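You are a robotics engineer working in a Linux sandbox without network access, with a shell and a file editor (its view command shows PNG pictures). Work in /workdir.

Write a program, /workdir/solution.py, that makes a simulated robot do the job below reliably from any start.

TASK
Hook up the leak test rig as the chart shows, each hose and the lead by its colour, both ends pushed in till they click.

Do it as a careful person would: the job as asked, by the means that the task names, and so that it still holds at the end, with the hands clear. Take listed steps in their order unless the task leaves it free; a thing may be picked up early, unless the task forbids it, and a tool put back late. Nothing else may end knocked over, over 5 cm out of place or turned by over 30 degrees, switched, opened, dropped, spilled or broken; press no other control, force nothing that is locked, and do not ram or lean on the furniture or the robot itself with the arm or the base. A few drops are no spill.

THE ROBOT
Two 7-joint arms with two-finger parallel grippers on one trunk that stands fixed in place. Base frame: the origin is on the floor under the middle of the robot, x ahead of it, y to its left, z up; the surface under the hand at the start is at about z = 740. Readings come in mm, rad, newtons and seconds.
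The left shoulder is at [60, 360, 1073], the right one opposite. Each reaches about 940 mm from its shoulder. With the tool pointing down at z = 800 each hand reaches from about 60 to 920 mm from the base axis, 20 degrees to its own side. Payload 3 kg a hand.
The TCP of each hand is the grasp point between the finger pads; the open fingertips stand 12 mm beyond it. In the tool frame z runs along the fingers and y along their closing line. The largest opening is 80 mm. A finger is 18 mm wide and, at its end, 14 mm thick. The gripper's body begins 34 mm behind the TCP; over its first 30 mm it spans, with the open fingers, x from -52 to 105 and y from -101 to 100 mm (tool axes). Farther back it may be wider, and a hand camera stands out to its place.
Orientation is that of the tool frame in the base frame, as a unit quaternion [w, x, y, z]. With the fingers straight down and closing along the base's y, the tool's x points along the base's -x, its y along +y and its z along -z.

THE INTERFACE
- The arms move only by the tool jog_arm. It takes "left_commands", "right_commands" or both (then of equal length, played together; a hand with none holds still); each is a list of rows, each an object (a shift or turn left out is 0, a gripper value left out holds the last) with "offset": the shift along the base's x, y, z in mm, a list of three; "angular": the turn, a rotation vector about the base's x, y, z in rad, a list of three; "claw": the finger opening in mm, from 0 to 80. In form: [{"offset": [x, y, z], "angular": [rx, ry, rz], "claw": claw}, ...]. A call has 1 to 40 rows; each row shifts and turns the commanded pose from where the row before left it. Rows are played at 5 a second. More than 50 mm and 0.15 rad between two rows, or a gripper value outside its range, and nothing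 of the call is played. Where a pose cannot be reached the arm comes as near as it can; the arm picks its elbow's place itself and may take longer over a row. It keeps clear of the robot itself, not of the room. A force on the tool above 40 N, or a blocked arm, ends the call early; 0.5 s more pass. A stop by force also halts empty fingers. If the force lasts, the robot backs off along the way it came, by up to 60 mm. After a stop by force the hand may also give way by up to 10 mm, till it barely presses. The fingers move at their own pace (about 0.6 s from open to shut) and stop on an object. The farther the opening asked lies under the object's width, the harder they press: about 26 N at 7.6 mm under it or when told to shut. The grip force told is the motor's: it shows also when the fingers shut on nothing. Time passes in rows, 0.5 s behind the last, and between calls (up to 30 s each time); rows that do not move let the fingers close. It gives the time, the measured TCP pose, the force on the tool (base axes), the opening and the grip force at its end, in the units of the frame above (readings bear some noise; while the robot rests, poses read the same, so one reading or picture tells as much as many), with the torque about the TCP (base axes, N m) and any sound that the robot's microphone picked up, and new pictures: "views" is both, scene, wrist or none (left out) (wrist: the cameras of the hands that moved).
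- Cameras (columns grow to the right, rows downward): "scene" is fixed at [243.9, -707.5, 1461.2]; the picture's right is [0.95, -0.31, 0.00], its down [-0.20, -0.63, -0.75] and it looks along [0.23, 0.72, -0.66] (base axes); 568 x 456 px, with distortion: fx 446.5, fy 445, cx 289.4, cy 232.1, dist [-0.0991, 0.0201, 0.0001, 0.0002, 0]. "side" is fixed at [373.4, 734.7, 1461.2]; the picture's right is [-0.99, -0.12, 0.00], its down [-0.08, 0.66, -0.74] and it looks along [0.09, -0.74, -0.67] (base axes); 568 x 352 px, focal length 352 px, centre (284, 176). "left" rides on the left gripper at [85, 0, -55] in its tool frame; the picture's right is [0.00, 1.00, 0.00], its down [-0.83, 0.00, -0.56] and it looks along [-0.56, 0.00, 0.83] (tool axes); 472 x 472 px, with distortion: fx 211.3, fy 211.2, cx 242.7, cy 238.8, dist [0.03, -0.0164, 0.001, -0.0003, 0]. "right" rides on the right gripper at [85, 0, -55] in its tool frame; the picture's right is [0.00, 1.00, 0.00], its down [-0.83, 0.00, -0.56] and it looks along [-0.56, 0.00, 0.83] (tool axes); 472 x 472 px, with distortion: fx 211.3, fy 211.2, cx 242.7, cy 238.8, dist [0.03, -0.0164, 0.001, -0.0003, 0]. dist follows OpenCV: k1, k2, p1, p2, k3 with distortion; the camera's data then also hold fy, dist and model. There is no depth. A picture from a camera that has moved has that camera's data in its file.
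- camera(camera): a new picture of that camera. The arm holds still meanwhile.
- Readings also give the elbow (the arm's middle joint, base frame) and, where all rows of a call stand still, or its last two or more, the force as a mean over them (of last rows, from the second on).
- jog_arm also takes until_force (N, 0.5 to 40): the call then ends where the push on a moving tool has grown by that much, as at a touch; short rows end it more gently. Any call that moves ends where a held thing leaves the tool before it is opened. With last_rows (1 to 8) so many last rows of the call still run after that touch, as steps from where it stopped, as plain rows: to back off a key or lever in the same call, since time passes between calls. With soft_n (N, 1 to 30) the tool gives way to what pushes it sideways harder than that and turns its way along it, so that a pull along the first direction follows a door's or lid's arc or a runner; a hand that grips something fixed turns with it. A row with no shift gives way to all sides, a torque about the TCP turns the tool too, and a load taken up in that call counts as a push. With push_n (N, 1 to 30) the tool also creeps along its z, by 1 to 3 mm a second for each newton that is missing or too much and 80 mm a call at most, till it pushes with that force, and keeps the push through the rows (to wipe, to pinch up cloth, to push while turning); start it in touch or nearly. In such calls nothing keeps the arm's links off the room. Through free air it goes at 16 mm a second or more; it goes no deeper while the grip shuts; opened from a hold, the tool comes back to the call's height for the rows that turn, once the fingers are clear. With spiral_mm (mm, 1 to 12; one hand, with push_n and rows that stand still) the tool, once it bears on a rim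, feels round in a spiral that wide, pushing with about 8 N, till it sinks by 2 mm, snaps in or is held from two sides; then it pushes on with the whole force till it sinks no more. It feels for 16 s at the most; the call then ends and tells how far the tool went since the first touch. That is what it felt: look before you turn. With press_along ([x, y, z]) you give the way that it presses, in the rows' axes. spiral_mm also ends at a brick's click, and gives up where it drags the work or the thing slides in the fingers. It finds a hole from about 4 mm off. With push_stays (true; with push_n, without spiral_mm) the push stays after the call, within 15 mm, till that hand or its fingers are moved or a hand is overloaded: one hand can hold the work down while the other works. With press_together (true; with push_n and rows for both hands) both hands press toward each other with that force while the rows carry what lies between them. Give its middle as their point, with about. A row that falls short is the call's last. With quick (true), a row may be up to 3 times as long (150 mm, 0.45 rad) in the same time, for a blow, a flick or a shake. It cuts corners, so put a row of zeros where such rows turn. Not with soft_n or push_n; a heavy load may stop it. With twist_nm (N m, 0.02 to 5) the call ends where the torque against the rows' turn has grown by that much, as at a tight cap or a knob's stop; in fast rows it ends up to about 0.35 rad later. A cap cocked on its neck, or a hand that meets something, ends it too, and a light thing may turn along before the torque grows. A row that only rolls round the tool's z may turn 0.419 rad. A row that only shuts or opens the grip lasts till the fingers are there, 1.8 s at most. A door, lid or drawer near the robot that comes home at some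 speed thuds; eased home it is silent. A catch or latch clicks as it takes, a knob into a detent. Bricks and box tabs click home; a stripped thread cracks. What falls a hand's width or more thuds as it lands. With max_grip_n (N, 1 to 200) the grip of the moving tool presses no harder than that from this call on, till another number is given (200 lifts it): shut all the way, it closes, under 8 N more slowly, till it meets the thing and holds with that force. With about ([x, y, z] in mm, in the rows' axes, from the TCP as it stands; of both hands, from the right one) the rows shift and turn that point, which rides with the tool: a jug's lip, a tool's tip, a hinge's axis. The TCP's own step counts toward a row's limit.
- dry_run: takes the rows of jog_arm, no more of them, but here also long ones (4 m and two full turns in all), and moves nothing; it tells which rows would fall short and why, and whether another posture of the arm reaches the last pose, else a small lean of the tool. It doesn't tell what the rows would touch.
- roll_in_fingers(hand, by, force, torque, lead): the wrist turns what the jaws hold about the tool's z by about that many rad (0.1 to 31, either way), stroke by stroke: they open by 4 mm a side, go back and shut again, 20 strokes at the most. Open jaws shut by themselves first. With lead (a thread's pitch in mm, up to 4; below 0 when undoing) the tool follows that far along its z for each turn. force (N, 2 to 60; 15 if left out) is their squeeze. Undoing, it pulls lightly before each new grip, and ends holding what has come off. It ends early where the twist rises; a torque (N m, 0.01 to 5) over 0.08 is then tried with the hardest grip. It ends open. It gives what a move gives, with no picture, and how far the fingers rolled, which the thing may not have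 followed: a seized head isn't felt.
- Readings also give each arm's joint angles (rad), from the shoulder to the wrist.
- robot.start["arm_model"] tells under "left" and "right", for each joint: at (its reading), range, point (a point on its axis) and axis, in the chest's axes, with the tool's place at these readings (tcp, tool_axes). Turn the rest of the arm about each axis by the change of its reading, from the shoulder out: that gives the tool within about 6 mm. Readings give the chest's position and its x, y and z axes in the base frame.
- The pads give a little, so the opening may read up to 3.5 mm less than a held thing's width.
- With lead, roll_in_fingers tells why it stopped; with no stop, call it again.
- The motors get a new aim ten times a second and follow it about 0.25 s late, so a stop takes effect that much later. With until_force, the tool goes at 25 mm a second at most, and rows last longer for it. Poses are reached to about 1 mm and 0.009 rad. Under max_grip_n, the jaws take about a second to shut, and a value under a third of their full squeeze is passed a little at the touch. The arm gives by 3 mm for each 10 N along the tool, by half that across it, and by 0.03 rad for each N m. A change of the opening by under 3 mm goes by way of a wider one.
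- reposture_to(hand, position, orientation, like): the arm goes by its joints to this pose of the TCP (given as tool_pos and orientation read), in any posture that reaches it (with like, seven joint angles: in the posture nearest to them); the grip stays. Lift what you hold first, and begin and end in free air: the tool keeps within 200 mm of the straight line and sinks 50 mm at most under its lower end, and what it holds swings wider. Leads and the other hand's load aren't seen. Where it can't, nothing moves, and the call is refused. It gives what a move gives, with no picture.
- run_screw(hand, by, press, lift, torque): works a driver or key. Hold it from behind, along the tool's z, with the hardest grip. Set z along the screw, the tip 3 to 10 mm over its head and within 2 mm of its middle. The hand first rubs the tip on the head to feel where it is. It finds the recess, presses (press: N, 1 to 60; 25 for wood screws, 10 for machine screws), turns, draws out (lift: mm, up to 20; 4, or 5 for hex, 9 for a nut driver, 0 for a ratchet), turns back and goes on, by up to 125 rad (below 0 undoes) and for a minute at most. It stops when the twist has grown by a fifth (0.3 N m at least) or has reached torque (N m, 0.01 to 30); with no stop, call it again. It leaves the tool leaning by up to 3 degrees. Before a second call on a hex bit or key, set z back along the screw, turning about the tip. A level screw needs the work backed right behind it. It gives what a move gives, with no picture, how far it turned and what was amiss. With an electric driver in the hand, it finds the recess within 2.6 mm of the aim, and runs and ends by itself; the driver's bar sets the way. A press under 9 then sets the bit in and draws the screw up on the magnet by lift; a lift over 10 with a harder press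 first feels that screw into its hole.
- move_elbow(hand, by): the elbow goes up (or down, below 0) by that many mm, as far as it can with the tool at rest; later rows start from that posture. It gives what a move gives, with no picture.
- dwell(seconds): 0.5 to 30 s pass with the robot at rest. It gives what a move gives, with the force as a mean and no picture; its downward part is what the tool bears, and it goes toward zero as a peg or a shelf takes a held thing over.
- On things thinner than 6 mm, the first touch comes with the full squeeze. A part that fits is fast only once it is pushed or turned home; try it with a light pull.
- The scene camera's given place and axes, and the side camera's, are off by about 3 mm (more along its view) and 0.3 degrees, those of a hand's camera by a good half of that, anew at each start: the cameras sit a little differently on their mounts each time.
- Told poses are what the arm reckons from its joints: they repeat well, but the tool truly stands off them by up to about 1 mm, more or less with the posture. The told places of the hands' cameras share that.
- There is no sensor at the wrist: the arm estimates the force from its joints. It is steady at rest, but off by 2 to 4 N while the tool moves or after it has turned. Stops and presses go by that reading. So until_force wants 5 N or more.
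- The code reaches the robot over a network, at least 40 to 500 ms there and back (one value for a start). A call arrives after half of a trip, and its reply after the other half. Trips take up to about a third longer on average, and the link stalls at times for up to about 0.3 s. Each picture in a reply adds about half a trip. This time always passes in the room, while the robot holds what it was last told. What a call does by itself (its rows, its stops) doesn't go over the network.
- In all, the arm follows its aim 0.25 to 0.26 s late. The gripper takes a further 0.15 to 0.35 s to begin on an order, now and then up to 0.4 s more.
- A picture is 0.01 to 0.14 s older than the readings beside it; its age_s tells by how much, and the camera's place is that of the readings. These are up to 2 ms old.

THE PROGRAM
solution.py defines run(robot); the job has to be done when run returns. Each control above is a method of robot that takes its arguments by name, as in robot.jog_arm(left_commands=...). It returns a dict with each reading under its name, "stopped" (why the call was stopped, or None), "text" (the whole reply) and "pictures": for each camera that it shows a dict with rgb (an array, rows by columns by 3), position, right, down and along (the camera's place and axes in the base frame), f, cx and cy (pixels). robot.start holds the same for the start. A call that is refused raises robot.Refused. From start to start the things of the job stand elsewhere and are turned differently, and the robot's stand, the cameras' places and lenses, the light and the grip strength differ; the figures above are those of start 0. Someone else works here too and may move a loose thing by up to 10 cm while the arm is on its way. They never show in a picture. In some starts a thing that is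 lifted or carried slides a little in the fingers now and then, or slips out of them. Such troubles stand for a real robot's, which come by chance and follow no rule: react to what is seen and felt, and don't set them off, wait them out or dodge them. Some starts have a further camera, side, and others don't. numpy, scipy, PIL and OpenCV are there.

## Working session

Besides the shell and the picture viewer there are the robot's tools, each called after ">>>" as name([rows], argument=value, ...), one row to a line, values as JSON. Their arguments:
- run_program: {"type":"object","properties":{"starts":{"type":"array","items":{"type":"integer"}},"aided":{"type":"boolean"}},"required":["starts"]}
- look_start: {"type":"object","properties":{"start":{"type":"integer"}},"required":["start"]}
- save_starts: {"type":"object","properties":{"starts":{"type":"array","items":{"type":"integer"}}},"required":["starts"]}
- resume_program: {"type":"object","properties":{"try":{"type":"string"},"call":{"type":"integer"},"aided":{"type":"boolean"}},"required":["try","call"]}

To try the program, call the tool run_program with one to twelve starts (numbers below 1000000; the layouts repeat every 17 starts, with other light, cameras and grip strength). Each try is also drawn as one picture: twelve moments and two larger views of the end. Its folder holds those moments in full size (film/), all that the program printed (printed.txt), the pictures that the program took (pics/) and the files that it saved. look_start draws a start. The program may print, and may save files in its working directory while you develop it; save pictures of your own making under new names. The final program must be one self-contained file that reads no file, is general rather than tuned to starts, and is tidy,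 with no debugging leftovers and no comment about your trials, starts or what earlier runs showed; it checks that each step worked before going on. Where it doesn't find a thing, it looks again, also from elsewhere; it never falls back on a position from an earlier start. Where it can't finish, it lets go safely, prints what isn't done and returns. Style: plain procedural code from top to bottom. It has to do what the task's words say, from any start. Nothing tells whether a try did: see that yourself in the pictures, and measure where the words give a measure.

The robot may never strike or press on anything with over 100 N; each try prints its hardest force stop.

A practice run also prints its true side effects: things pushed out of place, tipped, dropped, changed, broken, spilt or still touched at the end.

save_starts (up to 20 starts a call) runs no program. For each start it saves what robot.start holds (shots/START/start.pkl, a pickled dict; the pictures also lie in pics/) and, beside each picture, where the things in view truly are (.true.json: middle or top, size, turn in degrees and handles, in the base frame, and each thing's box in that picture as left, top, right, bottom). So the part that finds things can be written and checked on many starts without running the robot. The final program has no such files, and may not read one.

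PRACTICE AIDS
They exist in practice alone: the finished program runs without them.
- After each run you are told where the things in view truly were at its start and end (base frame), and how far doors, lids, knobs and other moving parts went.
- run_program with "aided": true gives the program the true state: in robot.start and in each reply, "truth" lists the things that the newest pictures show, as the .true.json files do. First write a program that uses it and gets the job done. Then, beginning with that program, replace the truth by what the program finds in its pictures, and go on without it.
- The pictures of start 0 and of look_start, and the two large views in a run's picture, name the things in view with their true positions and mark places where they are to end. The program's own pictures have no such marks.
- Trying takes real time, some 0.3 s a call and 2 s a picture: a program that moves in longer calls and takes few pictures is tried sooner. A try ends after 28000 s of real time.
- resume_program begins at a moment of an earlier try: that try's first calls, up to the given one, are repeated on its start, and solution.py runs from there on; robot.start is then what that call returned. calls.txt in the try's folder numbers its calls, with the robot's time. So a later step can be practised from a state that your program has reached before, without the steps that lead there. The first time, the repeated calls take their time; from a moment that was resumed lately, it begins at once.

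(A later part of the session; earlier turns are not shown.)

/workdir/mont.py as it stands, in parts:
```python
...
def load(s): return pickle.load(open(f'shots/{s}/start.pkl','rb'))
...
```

View /workdir/v/m0.png

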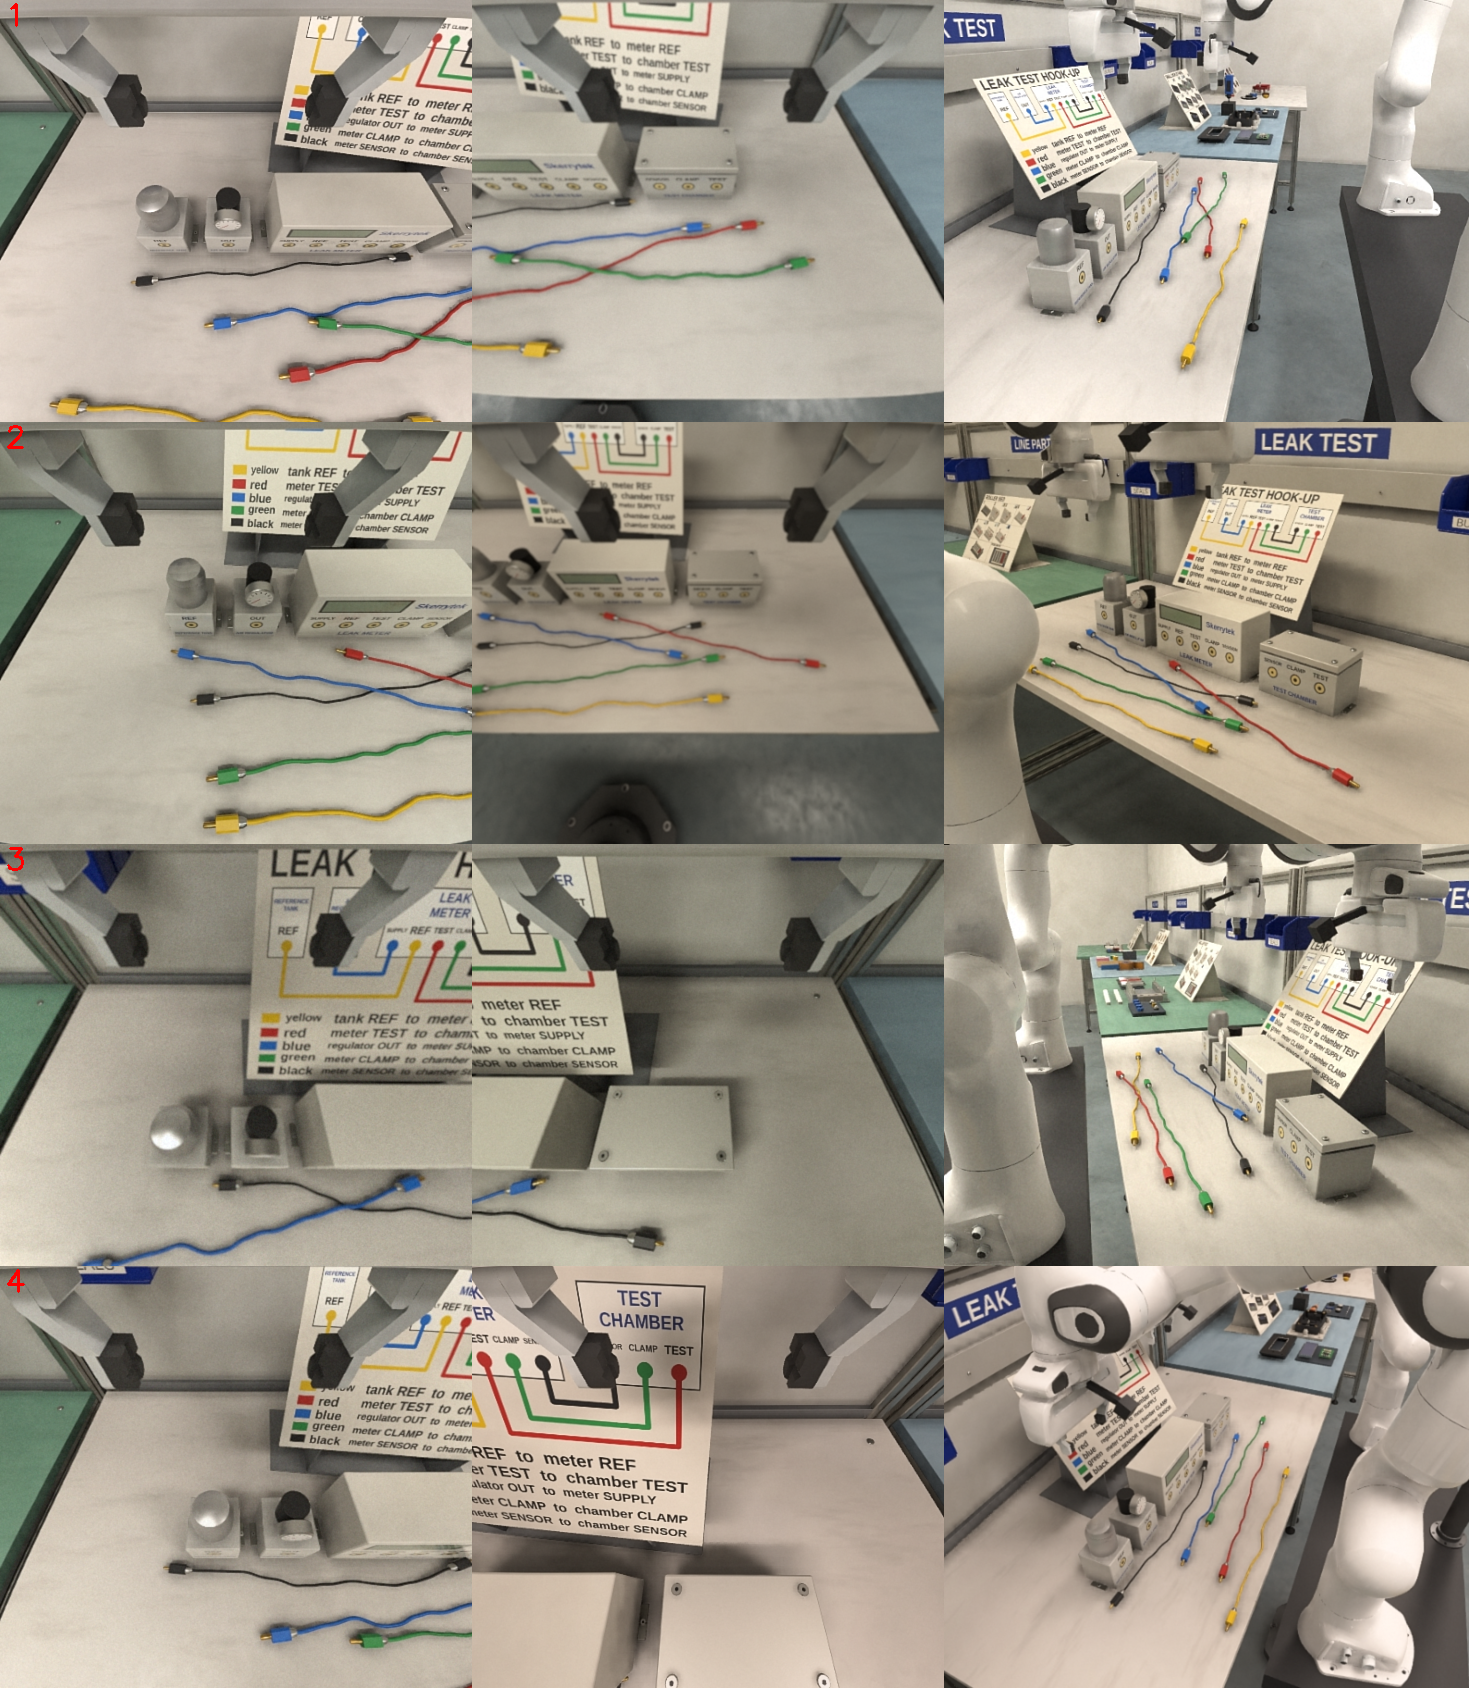

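View /workdir/v/m1.png

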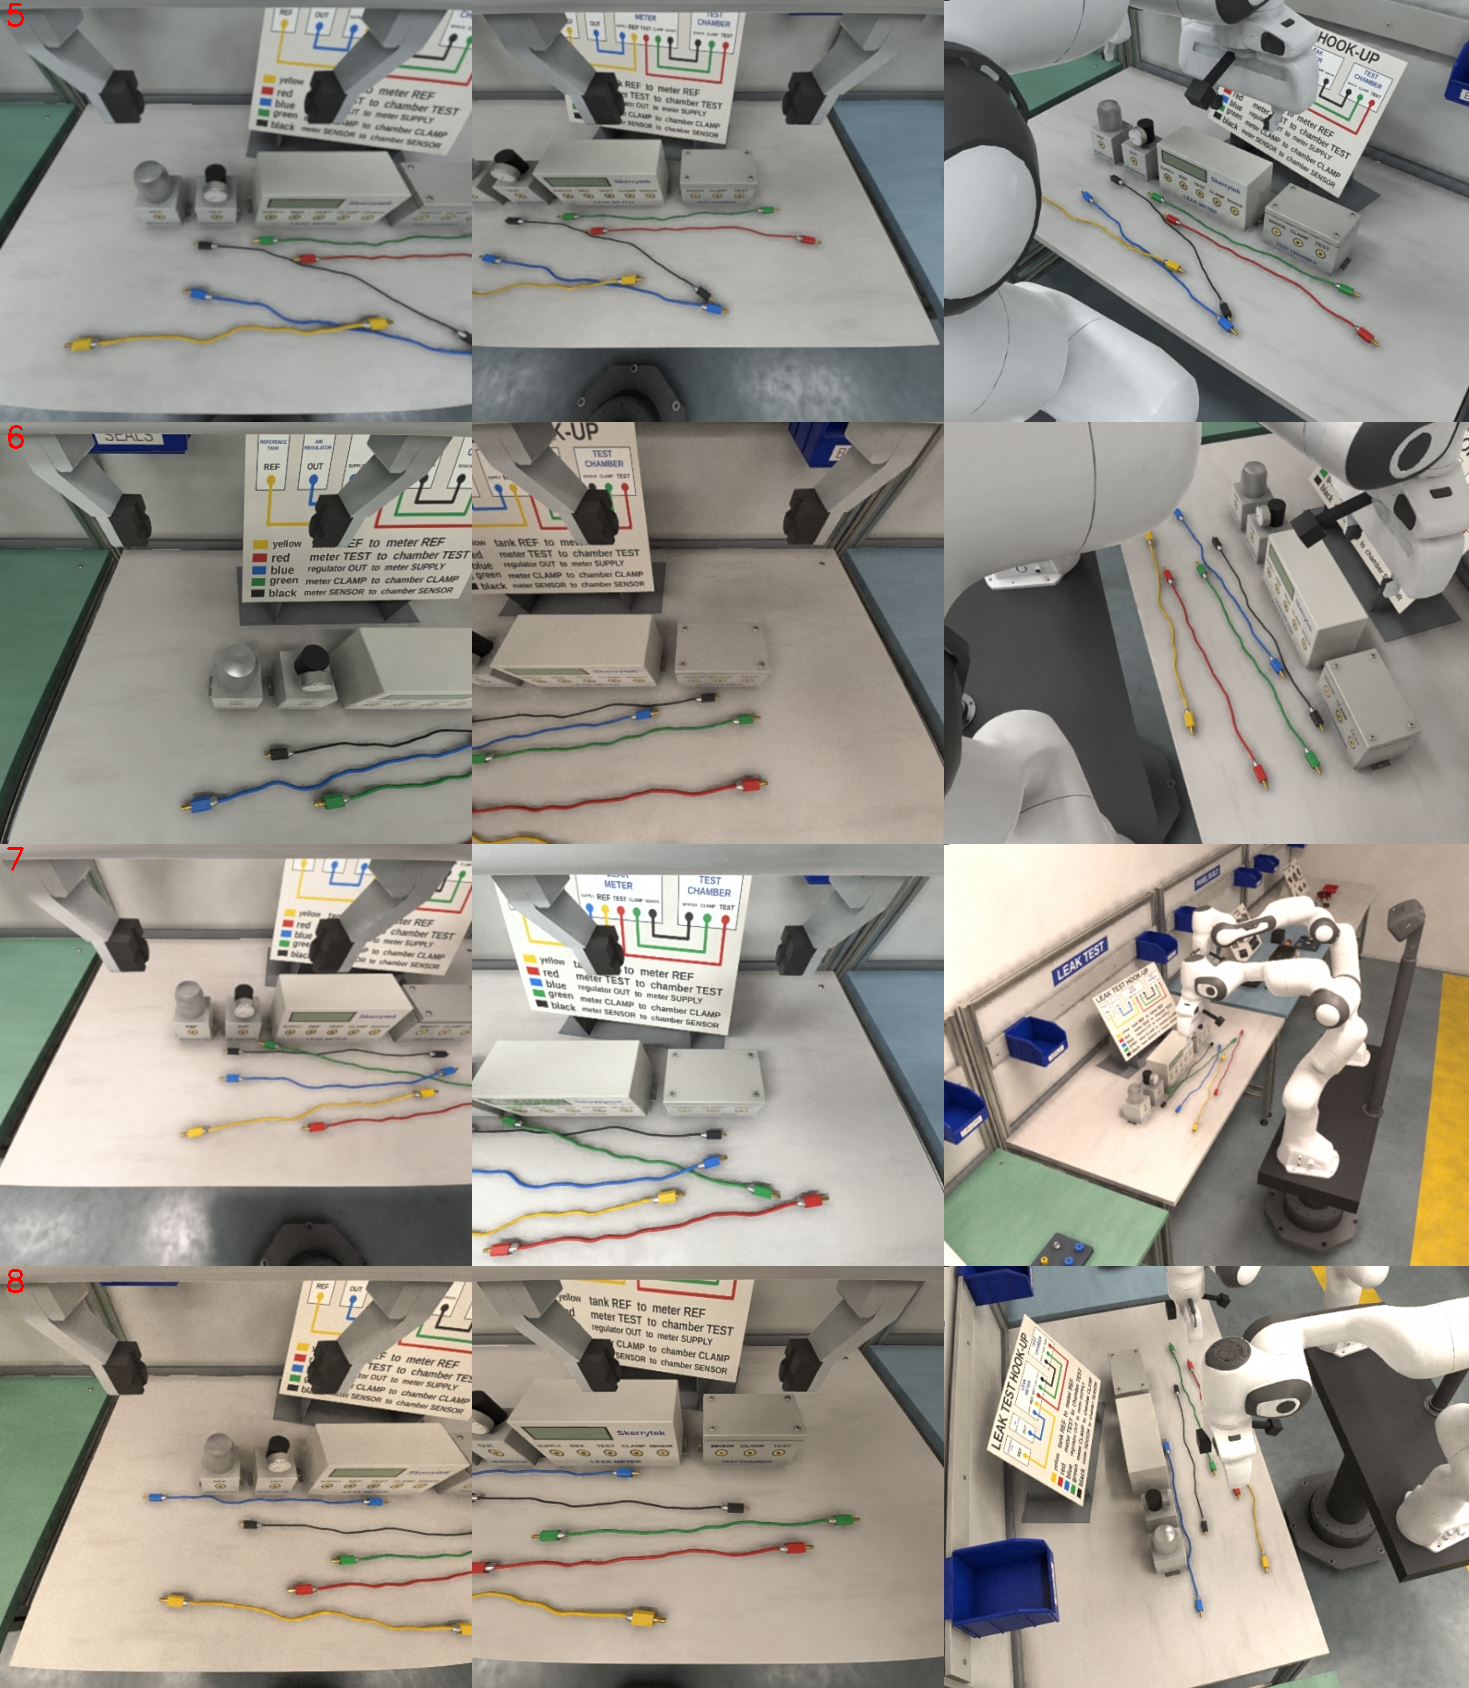

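View /workdir/v/m2.png

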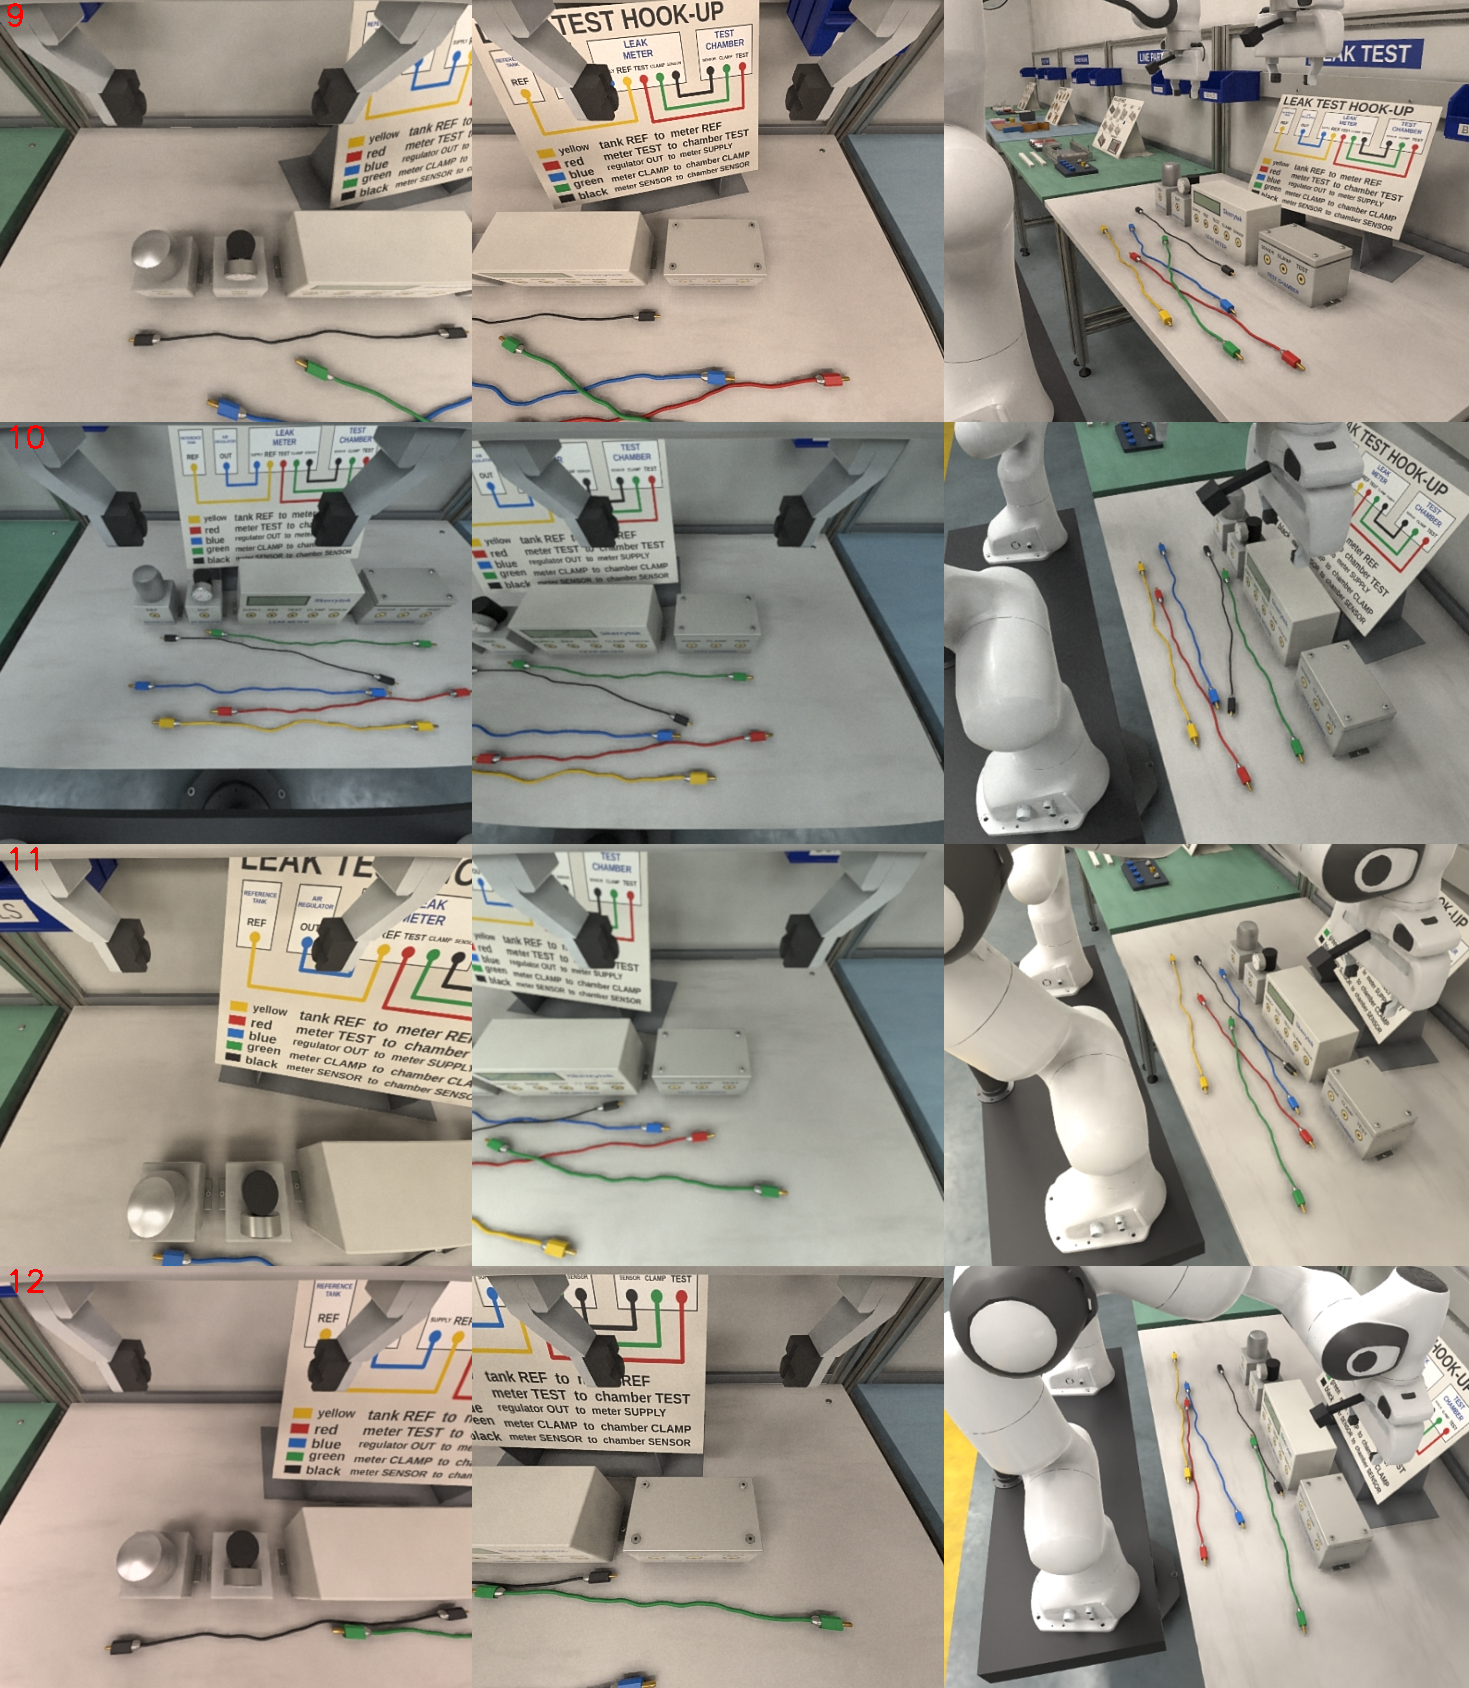

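View /workdir/v/m3.png

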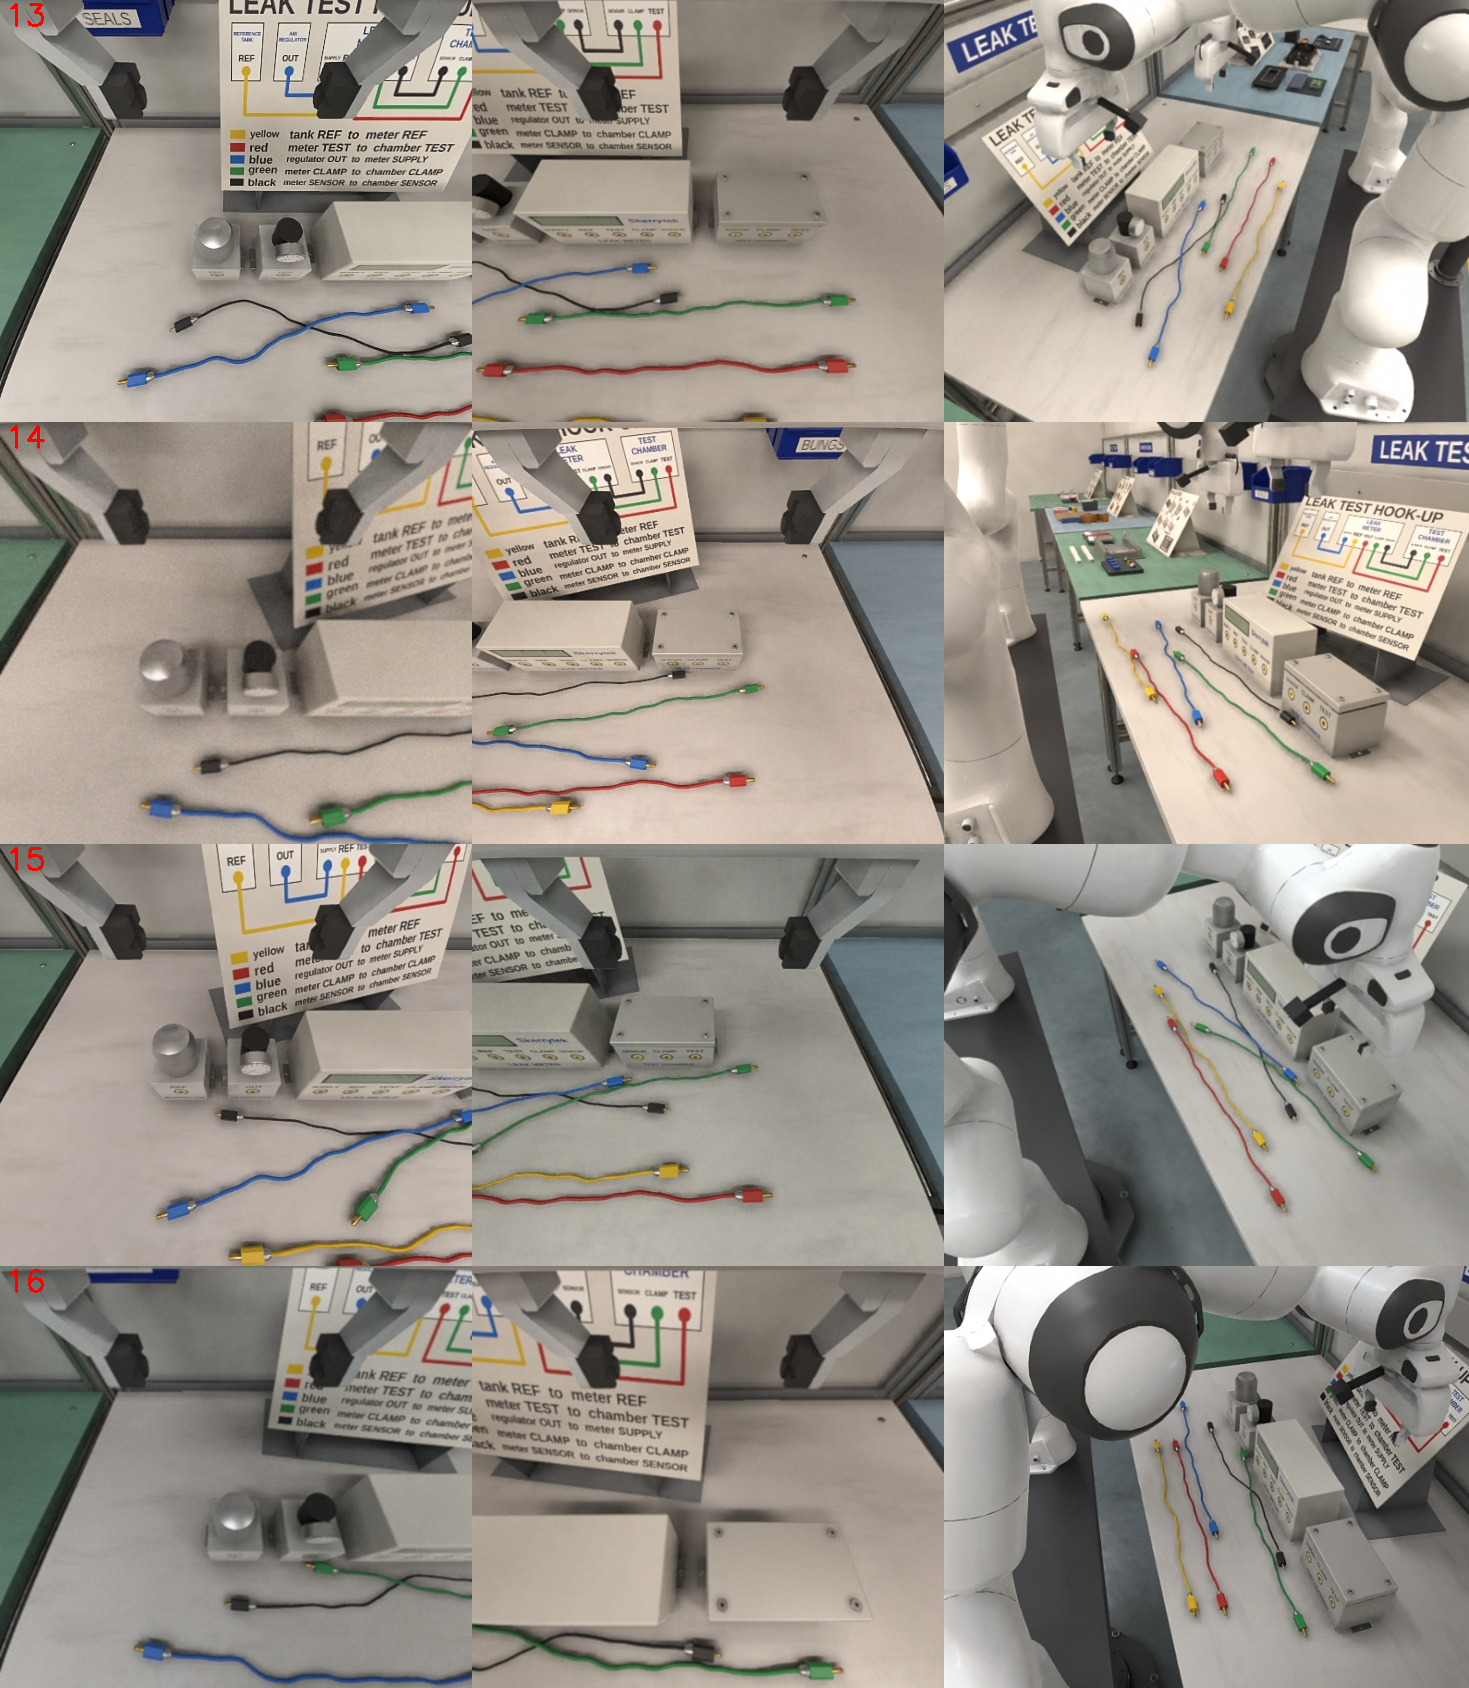

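```bash
cd /workdir; cat > tr.py <<'E'
import json,glob
def truth(s):
    T={}
    for f in glob.glob(f'shots/{s}/pics/*.true.json'):
        for t in json.load(open(f))['things']:
            T[(t['name'],tuple(t['centre']))]=t
    return list(T.values())
if __name__=='__main__':
  for s in range(17):
    T=truth(s)
    o=f'{s}: '
    for c in ['yellow','red','blue','green','black']:
        o+=c[:3]+' '+' '.join('(%d,%d,%d|%d)'%(*t['centre'],t['tilt']) for t in sorted(T,key=lambda t:-t['centre'][1]) if t['name'] in(c+' coupling',c+' plug'))+' '
    o+=str([(t['name'],t['centre'],t['yaw']) for t in T if 'chart' in t['name']])
    o+=str({t['name'] for t in T if t['name'].split()[0] not in['yellow','red','blue','green','black','hook-up']} or '')
    print(o)
E
python3 tr.py
```

```text
0: yel (359,353,747|90) (385,-137,747|90) red (419,123,747|90) (550,-345,747|90) blu (491,270,747|90) (449,-211,748|88) gre (548,128,747|90) (458,-351,747|90) bla (575,284,747|90) (560,-200,747|90) [('hook-up chart', [857.0, -52.0, 920.0], -96.0)]
1: yel (445,358,747|90) (425,-131,747|90) red (481,34,747|90) (603,-438,747|90) blu (544,148,747|90) (599,-339,747|90) gre (545,-23,747|90) (537,-510,747|90) bla (608,287,747|90) (651,-196,747|90) [('hook-up chart', [916.0, -188.0, 920.0], -101.0)]
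2: yel (403,138,747|90) (432,-351,747|90) red (624,-90,747|90) (503,-564,747|90) blu (623,214,747|90) (523,-266,747|90) gre (449,137,747|90) (515,-348,747|90) bla (545,172,747|90) (598,-308,747|90) []
3: yel (324,335,747|90) (258,-150,747|90) red (258,194,747|90) (299,-292,747|90) blu (393,367,747|90) (491,-113,748|89) gre (321,116,747|90) (342,-373,747|90) bla (487,182,747|90) (433,-298,747|90) []{'bungs bin'}
4: yel (258,414,747|90) (272,-75,747|90) red (313,313,747|90) (361,-174,747|90) blu (409,305,747|90) (462,-183,747|90) gre (403,176,747|90) (415,-314,747|90) bla (494,463,747|90) (499,-18,747|90) [('hook-up chart', [756.0, 66.0, 920.0], -96.0)]
5: yel (405,347,747|90) (435,-142,748|89) red (540,-44,747|90) (518,-531,747|90) blu (478,168,747|90) (383,-313,747|90) gre (577,35,747|90) (594,-454,747|90) bla (566,159,747|90) (408,-291,747|90) []
6: yel (294,348,747|90) (261,-141,747|90) red (308,216,747|90) (352,-273,747|90) blu (381,407,747|90) (456,-77,747|90) gre (384,210,747|90) (448,-275,747|90) bla (442,281,747|90) (486,-202,747|90) []{'seals bin'}
7: yel (457,384,747|90) (534,-100,747|90) red (467,149,747|90) (530,-337,747|90) blu (565,312,747|90) (583,-174,748|90) gre (650,220,748|89) (541,-258,747|90) bla (632,307,747|90) (626,-178,747|90) [('hook-up chart', [918.0, -12.0, 920.0], -99.0)]
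8: yel (514,377,747|90) (471,-111,747|90) red (530,152,747|90) (558,-337,747|90) blu (703,449,747|90) (691,-41,747|90) gre (577,62,747|90) (602,-428,747|90) bla (642,238,747|90) (622,-246,747|90) [('hook-up chart', [985.0, -71.0, 920.0], -103.0)]
9: yel (407,234,747|90) (359,-254,747|90) red (411,22,747|90) (472,-464,747|90) blu (477,205,747|90) (475,-279,747|90) gre (517,78,747|90) (408,-394,747|90) bla (552,333,747|90) (558,-152,747|90) [('hook-up chart', [873.0, -150.0, 920.0], -77.0)]
10: yel (295,148,747|90) (289,-342,747|90) red (314,39,747|90) (348,-450,747|90) blu (363,211,747|90) (349,-279,747|90) gre (485,60,747|90) (456,-428,747|90) bla (472,168,747|90) (375,-305,747|90) []
11: yel (365,318,747|90) (285,-166,747|90) red (382,114,747|90) (432,-373,747|90) blu (479,201,747|90) (447,-288,747|90) gre (420,-3,748|88) (353,-487,747|90) bla (434,287,747|90) (488,-195,747|90) []{'seals bin'}
12: yel (325,390,747|90) (281,-98,747|90) red (325,162,747|90) (276,-326,747|90) blu (338,235,747|90) (376,-253,747|90) gre (471,-23,747|90) (437,-512,747|90) bla (454,300,747|90) (490,-184,747|90) [('hook-up chart', [756.0, -132.0, 920.0], -92.0)]
13: yel (314,305,747|90) (321,-185,747|90) red (374,183,747|90) (381,-307,747|90) blu (420,471,747|90) (514,-7,747|90) gre (438,149,747|90) (464,-340,747|90) bla (490,408,747|90) (466,-60,747|90) []{'seals bin'}
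14: yel (325,381,747|90) (339,-109,747|90) red (350,94,747|90) (373,-396,747|90) blu (453,262,747|90) (396,-225,747|90) gre (445,46,747|90) (522,-438,747|90) bla (496,199,747|90) (550,-283,747|90) []{'seals bin'}
15: yel (467,147,747|90) (492,-342,747|90) red (454,27,747|90) (463,-463,747|90) blu (511,245,747|90) (631,-229,748|89) gre (511,-13,747|90) (656,-472,747|90) bla (632,173,747|90) (582,-309,747|90) [('hook-up chart', [900.0, -3.0, 920.0], -74.0)]
16: yel (341,297,747|90) (324,-193,747|90) red (389,288,747|90) (379,-202,747|90) blu (447,466,747|90) (411,-22,747|90) gre (549,205,748|90) (504,-282,747|90) bla (499,343,747|90) (522,-136,747|90) [('hook-up chart', [842.0, 63.0, 920.0], -98.0)]
```

```bash
cd /workdir; cat > base.py <<'E'
import numpy as np, cv2, pickle
from scipy.spatial.transform import Rotation as Rot

def pose(r, hand):
    w,x,y,z = r[hand+'_orientation']
    return np.array(r[hand+'_tool_pos'],float), Rot.from_quat([x,y,z,w]).as_matrix()
DOWN=np.diag([-1.,1,-1])
def ori(yaw,tilt,top=False):
    # yaw: heading of the pin; tilt: lean of the fingers toward it
    R=Rot.from_euler('z',yaw,degrees=True).as_matrix()@Rot.from_euler('y',-tilt,degrees=True).as_matrix()@DOWN
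    return R@np.diag([-1.,-1,1]) if top else R
def rows_to(p0,R0,p1,R1,step=45,turn=0.13,claw=None,n=None):
    d=np.array(p1,float)-p0; w=Rot.from_matrix(R1@R0.T).as_rotvec()
    n=n or int(max(1,np.ceil(np.linalg.norm(d)/step),np.ceil(np.linalg.norm(w)/turn)))
    row={'offset':(d/n).tolist(),'angular':(w/n).tolist()}
    if claw is not None: row['claw']=claw
    return [dict(row) for _ in range(n)]
class S: r=None
def go(robot,hand,p,R=None,claw=None,step=45,turn=0.13,**kw):
    p0,R0=pose(S.r,hand)
    if R is None: R=R0
    S.r=robot.jog_arm(**{hand+'_commands':rows_to(p0,R0,p,R,step,turn,claw)},**kw)
    q,Q=pose(S.r,hand)
    print(hand,'t',S.r['t'],'at',q,'err',(q-p).round(1),np.degrees(Rot.from_matrix(Q@R.T).as_rotvec()).round(1),'F',S.r[hand+'_force'],'gap',S.r[hand+'_finger_gap'],S.r[hand+'_finger_force'],'stop',S.r['stopped'],'j',S.r[hand+'_joint angles'])
    return S.r
LOG=[]
def shot(robot,cam,name):
    r=robot.camera(camera=cam)
    LOG.append((name,cam,r))
    pickle.dump(LOG,open('log.pkl','wb'))
    return r['pictures'][cam]
E
cat > e1.py <<'E'
def run(robot):
    S.r=robot.start
    go(robot,'right',[450,-400,1050],ori(0,0))
    print(S.r['text'])
    for y in (250,170,60,-40):
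        go(robot,'left',[520,y,880],ori(0,20))
        shot(robot,'left','face%d'%y)
    go(robot,'left',[560,60,830],ori(0,20))
    shot(robot,'left','facenear')
    go(robot,'left',[419,160,900],ori(0,0))
    go(robot,'left',[419,123,800],ori(0,0))
    shot(robot,'left','coupling')
    go(robot,'left',[450,100,930],ori(0,0),claw=15)
    go(robot,'right',[450,-300,1000],ori(90,0))
    go(robot,'right',[450,-130,1010],ori(90,50))
    shot(robot,'right','hand')
    shot(robot,'scene','hand')
    shot(robot,'side','hand')
    print(S.r['text'])
    print(LOG[-1][2]['text'])
E
cat base.py e1.py > solution.py
```

```text
(no output)
```

>>> run_program(starts=[0])

```text
start 0: the program ran to its end; ended at 26 s after 20 calls; force stops 0; side effects: none; picture: runs/002_start0/film.png
truly, at the start (base frame, mm): yellow hose middle [372.0, 108.0, 744.0]; yellow coupling middle [359.0, 353.0, 747.0], turned -64.0 degrees; yellow coupling middle [385.0, -137.0, 747.0], turned -131.0 degrees; red hose middle [486.0, -111.0, 745.0]; red coupling middle [419.0, 123.0, 747.0], turned -144.0 degrees; red coupling middle [550.0, -345.0, 747.0], turned -19.0 degrees; blue hose middle [496.0, 27.0, 745.0]; blue coupling middle [491.0, 270.0, 747.0], turned -59.0 degrees; blue coupling middle [449.0, -211.0, 748.0], turned 71.0 degrees; green hose middle [512.0, -113.0, 744.0]; green coupling middle [548.0, 128.0, 747.0], turned -70.0 degrees; green coupling middle [458.0, -351.0, 747.0], turned -66.0 degrees; black lead middle [572.0, 42.0, 743.0]; black plug middle [575.0, 284.0, 747.0], turned -83.0 degrees; black plug middle [560.0, -200.0, 747.0], turned -80.0 degrees; hook-up chart middle [857.0, -52.0, 920.0], turned -96.0 degrees
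truly, at the end (base frame, mm): yellow hose middle [372.0, 108.0, 744.0]; yellow coupling middle [359.0, 353.0, 747.0], turned -64.0 degrees; yellow coupling middle [385.0, -137.0, 747.0], turned -131.0 degrees; red hose middle [486.0, -111.0, 745.0]; red coupling middle [419.0, 123.0, 747.0], turned -144.0 degrees; red coupling middle [550.0, -345.0, 747.0], turned -19.0 degrees; blue hose middle [496.0, 27.0, 745.0]; blue coupling middle [491.0, 270.0, 747.0], turned -59.0 degrees; blue coupling middle [449.0, -211.0, 748.0], turned 71.0 degrees; green hose middle [512.0, -113.0, 744.0]; green coupling middle [548.0, 128.0, 747.0], turned -70.0 degrees; green coupling middle [458.0, -351.0, 747.0], turned -66.0 degrees; black lead middle [572.0, 42.0, 743.0]; black plug middle [575.0, 284.0, 747.0], turned -83.0 degrees; black plug middle [560.0, -200.0, 747.0], turned -80.0 degrees; hook-up chart middle [857.0, -52.0, 920.0], turned -96.0 degrees
0002, 1.0]]
left t 3.9 at [520.  249.4 881.2] err [ 0.  -0.6  1.2] [ 0.1  0.1 -0.1] F [1.5, -1.8, 0.4] gap 80.0 0.2 stop None j [0.182, 0.103, -0.047, 2.646, -0.712, 0.063, 0.836]
left t 5.5 at [519.8 170.6 878.5] err [-0.2  0.6 -1.5] [-0.  -0.1  0.1] F [0.7, 1.3, 0.4] gap 80.0 0.1 stop None j [0.337, 0.157, -0.03, 2.55, -0.806, 0.141, 1.096]
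left t 7.3 at [519.9  59.9 880.4] err [-0.1 -0.1  0.4] [-0.  -0.1  0.1] F [-1.0, 0.7, 2.3] gap 80.0 0.1 stop None j [0.483, 0.257, 0.059, 2.367, -0.75, 0.284, 1.239]
left t 10.0 at [520.4 -39.1 879.8] err [ 0.4  0.9 -0.2] [-0.1  0.1 -0. ] F [0.1, 1.7, 2.0] gap 80.0 0.0 stop None j [0.593, 0.391, 0.12, 2.143, -0.689, 0.426, 1.306]
left t 12.6 at [560.1  58.2 830.8] err [ 0.1 -1.8  0.8] [-0.1  0.1 -0. ] F [1.9, -1.4, -0.2] gap 80.0 0.0 stop None j [0.496, 0.452, -0.002, 2.222, -0.798, 0.227, 1.255]
left t 14.8 at [418.8 160.5 899. ] err [-0.2  0.5 -1. ] [-0.2  0.  -0.1] F [1.1, -1.8, -0.1] gap 80.0 0.0 stop None j [0.157, -0.089, 0.36, 2.691, 0.068, 0.532, 0.454]
left t 17.0 at [419.2 124.2 800.2] err [0.2 1.2 0.2] [ 0.2 -0.1  0.1] F [0.7, -0.8, -0.7] gap 80.0 0.1 stop None j [0.251, 0.279, 0.272, 2.606, -0.288, 0.279, 0.794]
left t 19.2 at [449.7  99.6 930.3] err [-0.3 -0.4  0.3] [ 0.3  0.2 -0.1] F [0.9, 0.3, -0.1] gap 15.5 0.1 stop None j [0.183, -0.007, 0.407, 2.484, 0.002, 0.67, 0.586]
right t 22.7 at [ 450.4 -299.9  999.1] err [ 0.4  0.1 -0.9] [0.  0.2 0.1] F [-2.3, 2.5, 2.0] gap 80.0 0.0 stop None j [0.367, -0.374, -0.216, 2.656, -0.105, 0.855, -1.34]
right t 24.9 at [ 449.7 -129.4 1010.9] err [-0.3  0.6  0.9] [-0.1 -0.1 -0.1] F [-1.4, 0.2, 1.4] gap 80.0 0.0 stop None j [0.876, -0.284, -0.538, 2.628, 1.094, 0.763, -2.07]
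t: 24.9
left_tool_pos: [449.7, 99.5, 930.2]
left_orientation: [-0.002, 0.0, 1.0, 0.003]
left_force: [1.2, -0.3, 0.7]
left_wrist_torque: [-0.02, 0.1, -0.1]
left_finger_gap: 15.5
left_finger_force: 0.0
left_joint angles: [0.183, -0.007, 0.407, 2.484, 0.002, 0.668, 0.588]
left_elbow: [127.0, 315.1, 1388.9]
right_tool_pos: [449.7, -129.4, 1010.9]
right_orientation: [-0.299, 0.641, -0.641, -0.297]
right_force: [-1.4, 0.2, 1.4]
right_wrist_torque: [0.48, -0.53, -0.06]
right_finger_gap: 80.0
right_finger_force: 0.0
right_joint angles: [0.876, -0.284, -0.538, 2.628, 1.094, 0.763, -2.07]
right_elbow: [79.1, -403.1, 1396.0]
right joints allow a turn about the tool's z of: [4.189, -3.142]
chest position: [-0.2, -0.2, 1072.9]
chest axes: [[1.0, 0.0, 0.0001], [0.0, 1.0, 0.0001], [-0.0001, -0.0001, 1.0]]
taken
```

```bash
cd /workdir; ls runs/002_start0 runs/002_start0/pics; cat runs/002_start0/calls.txt | cut -c1-200 | head; cat > show.py <<'E'
import pickle,sys,numpy as np,cv2
from PIL import Image
def flip(p,cam):
    return np.ascontiguousarray(p['rgb'][::-1,::-1] if cam in('left','right') else p['rgb'])
def sheet(ims,out,cols=3,scale=1):
    ims=[cv2.resize(i,None,fx=scale,fy=scale,interpolation=cv2.INTER_CUBIC) if scale!=1 else i for i in ims]
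    H=max(i.shape[0] for i in ims);W=max(i.shape[1] for i in ims)
    ims=[np.pad(i,((0,H-i.shape[0]),(0,W-i.shape[1]),(0,0))) for i in ims]
    while len(ims)%cols: ims.append(np.zeros_like(ims[0]))
    Image.fromarray(np.vstack([np.hstack(ims[i:i+cols]) for i in range(0,len(ims),cols)])).save(out)
E
python3 -c "
from show import *
import glob
L=pickle.load(open(glob.glob('runs/002_start0/**/log.pkl',recursive=True)[0],'rb'))
ims=[flip(r['pictures'][c],c) for n,c,r in L]
sheet([ims[0],ims[2],ims[4],ims[5]],'v/a.png',2,1.7)
sheet(ims[6:],'v/b.png',2,1.5)
print(L[0][2].keys())
"
```

```text
runs/002_start0:
calls.txt
film
film.png
log.pkl
pics
printed.txt
solution.py

runs/002_start0/pics:
000_left.json
000_left.png
000_right.json
000_right.png
000_scene.json
000_scene.png
000_side.json
000_side.png
003_left.json
003_left.png
006_left.json
006_left.png
008_left.json
008_left.png
010_left.json
010_left.png
013_left.json
013_left.png
016_left.json
016_left.png
022_right.json
022_right.png
023_scene.json
023_scene.png
024_side.json
024_side.png
1 1.9 s jog_arm
2 3.9 s jog_arm
3 4.2 s camera
4 5.5 s jog_arm
5 5.8 s camera
6 7.3 s jog_arm
7 7.7 s camera
8 10.0 s jog_arm
9 10.3 s camera
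10 12.6 s jog_arm
dict_keys(['stopped', 'text', 'taken', 'pictures'])
```

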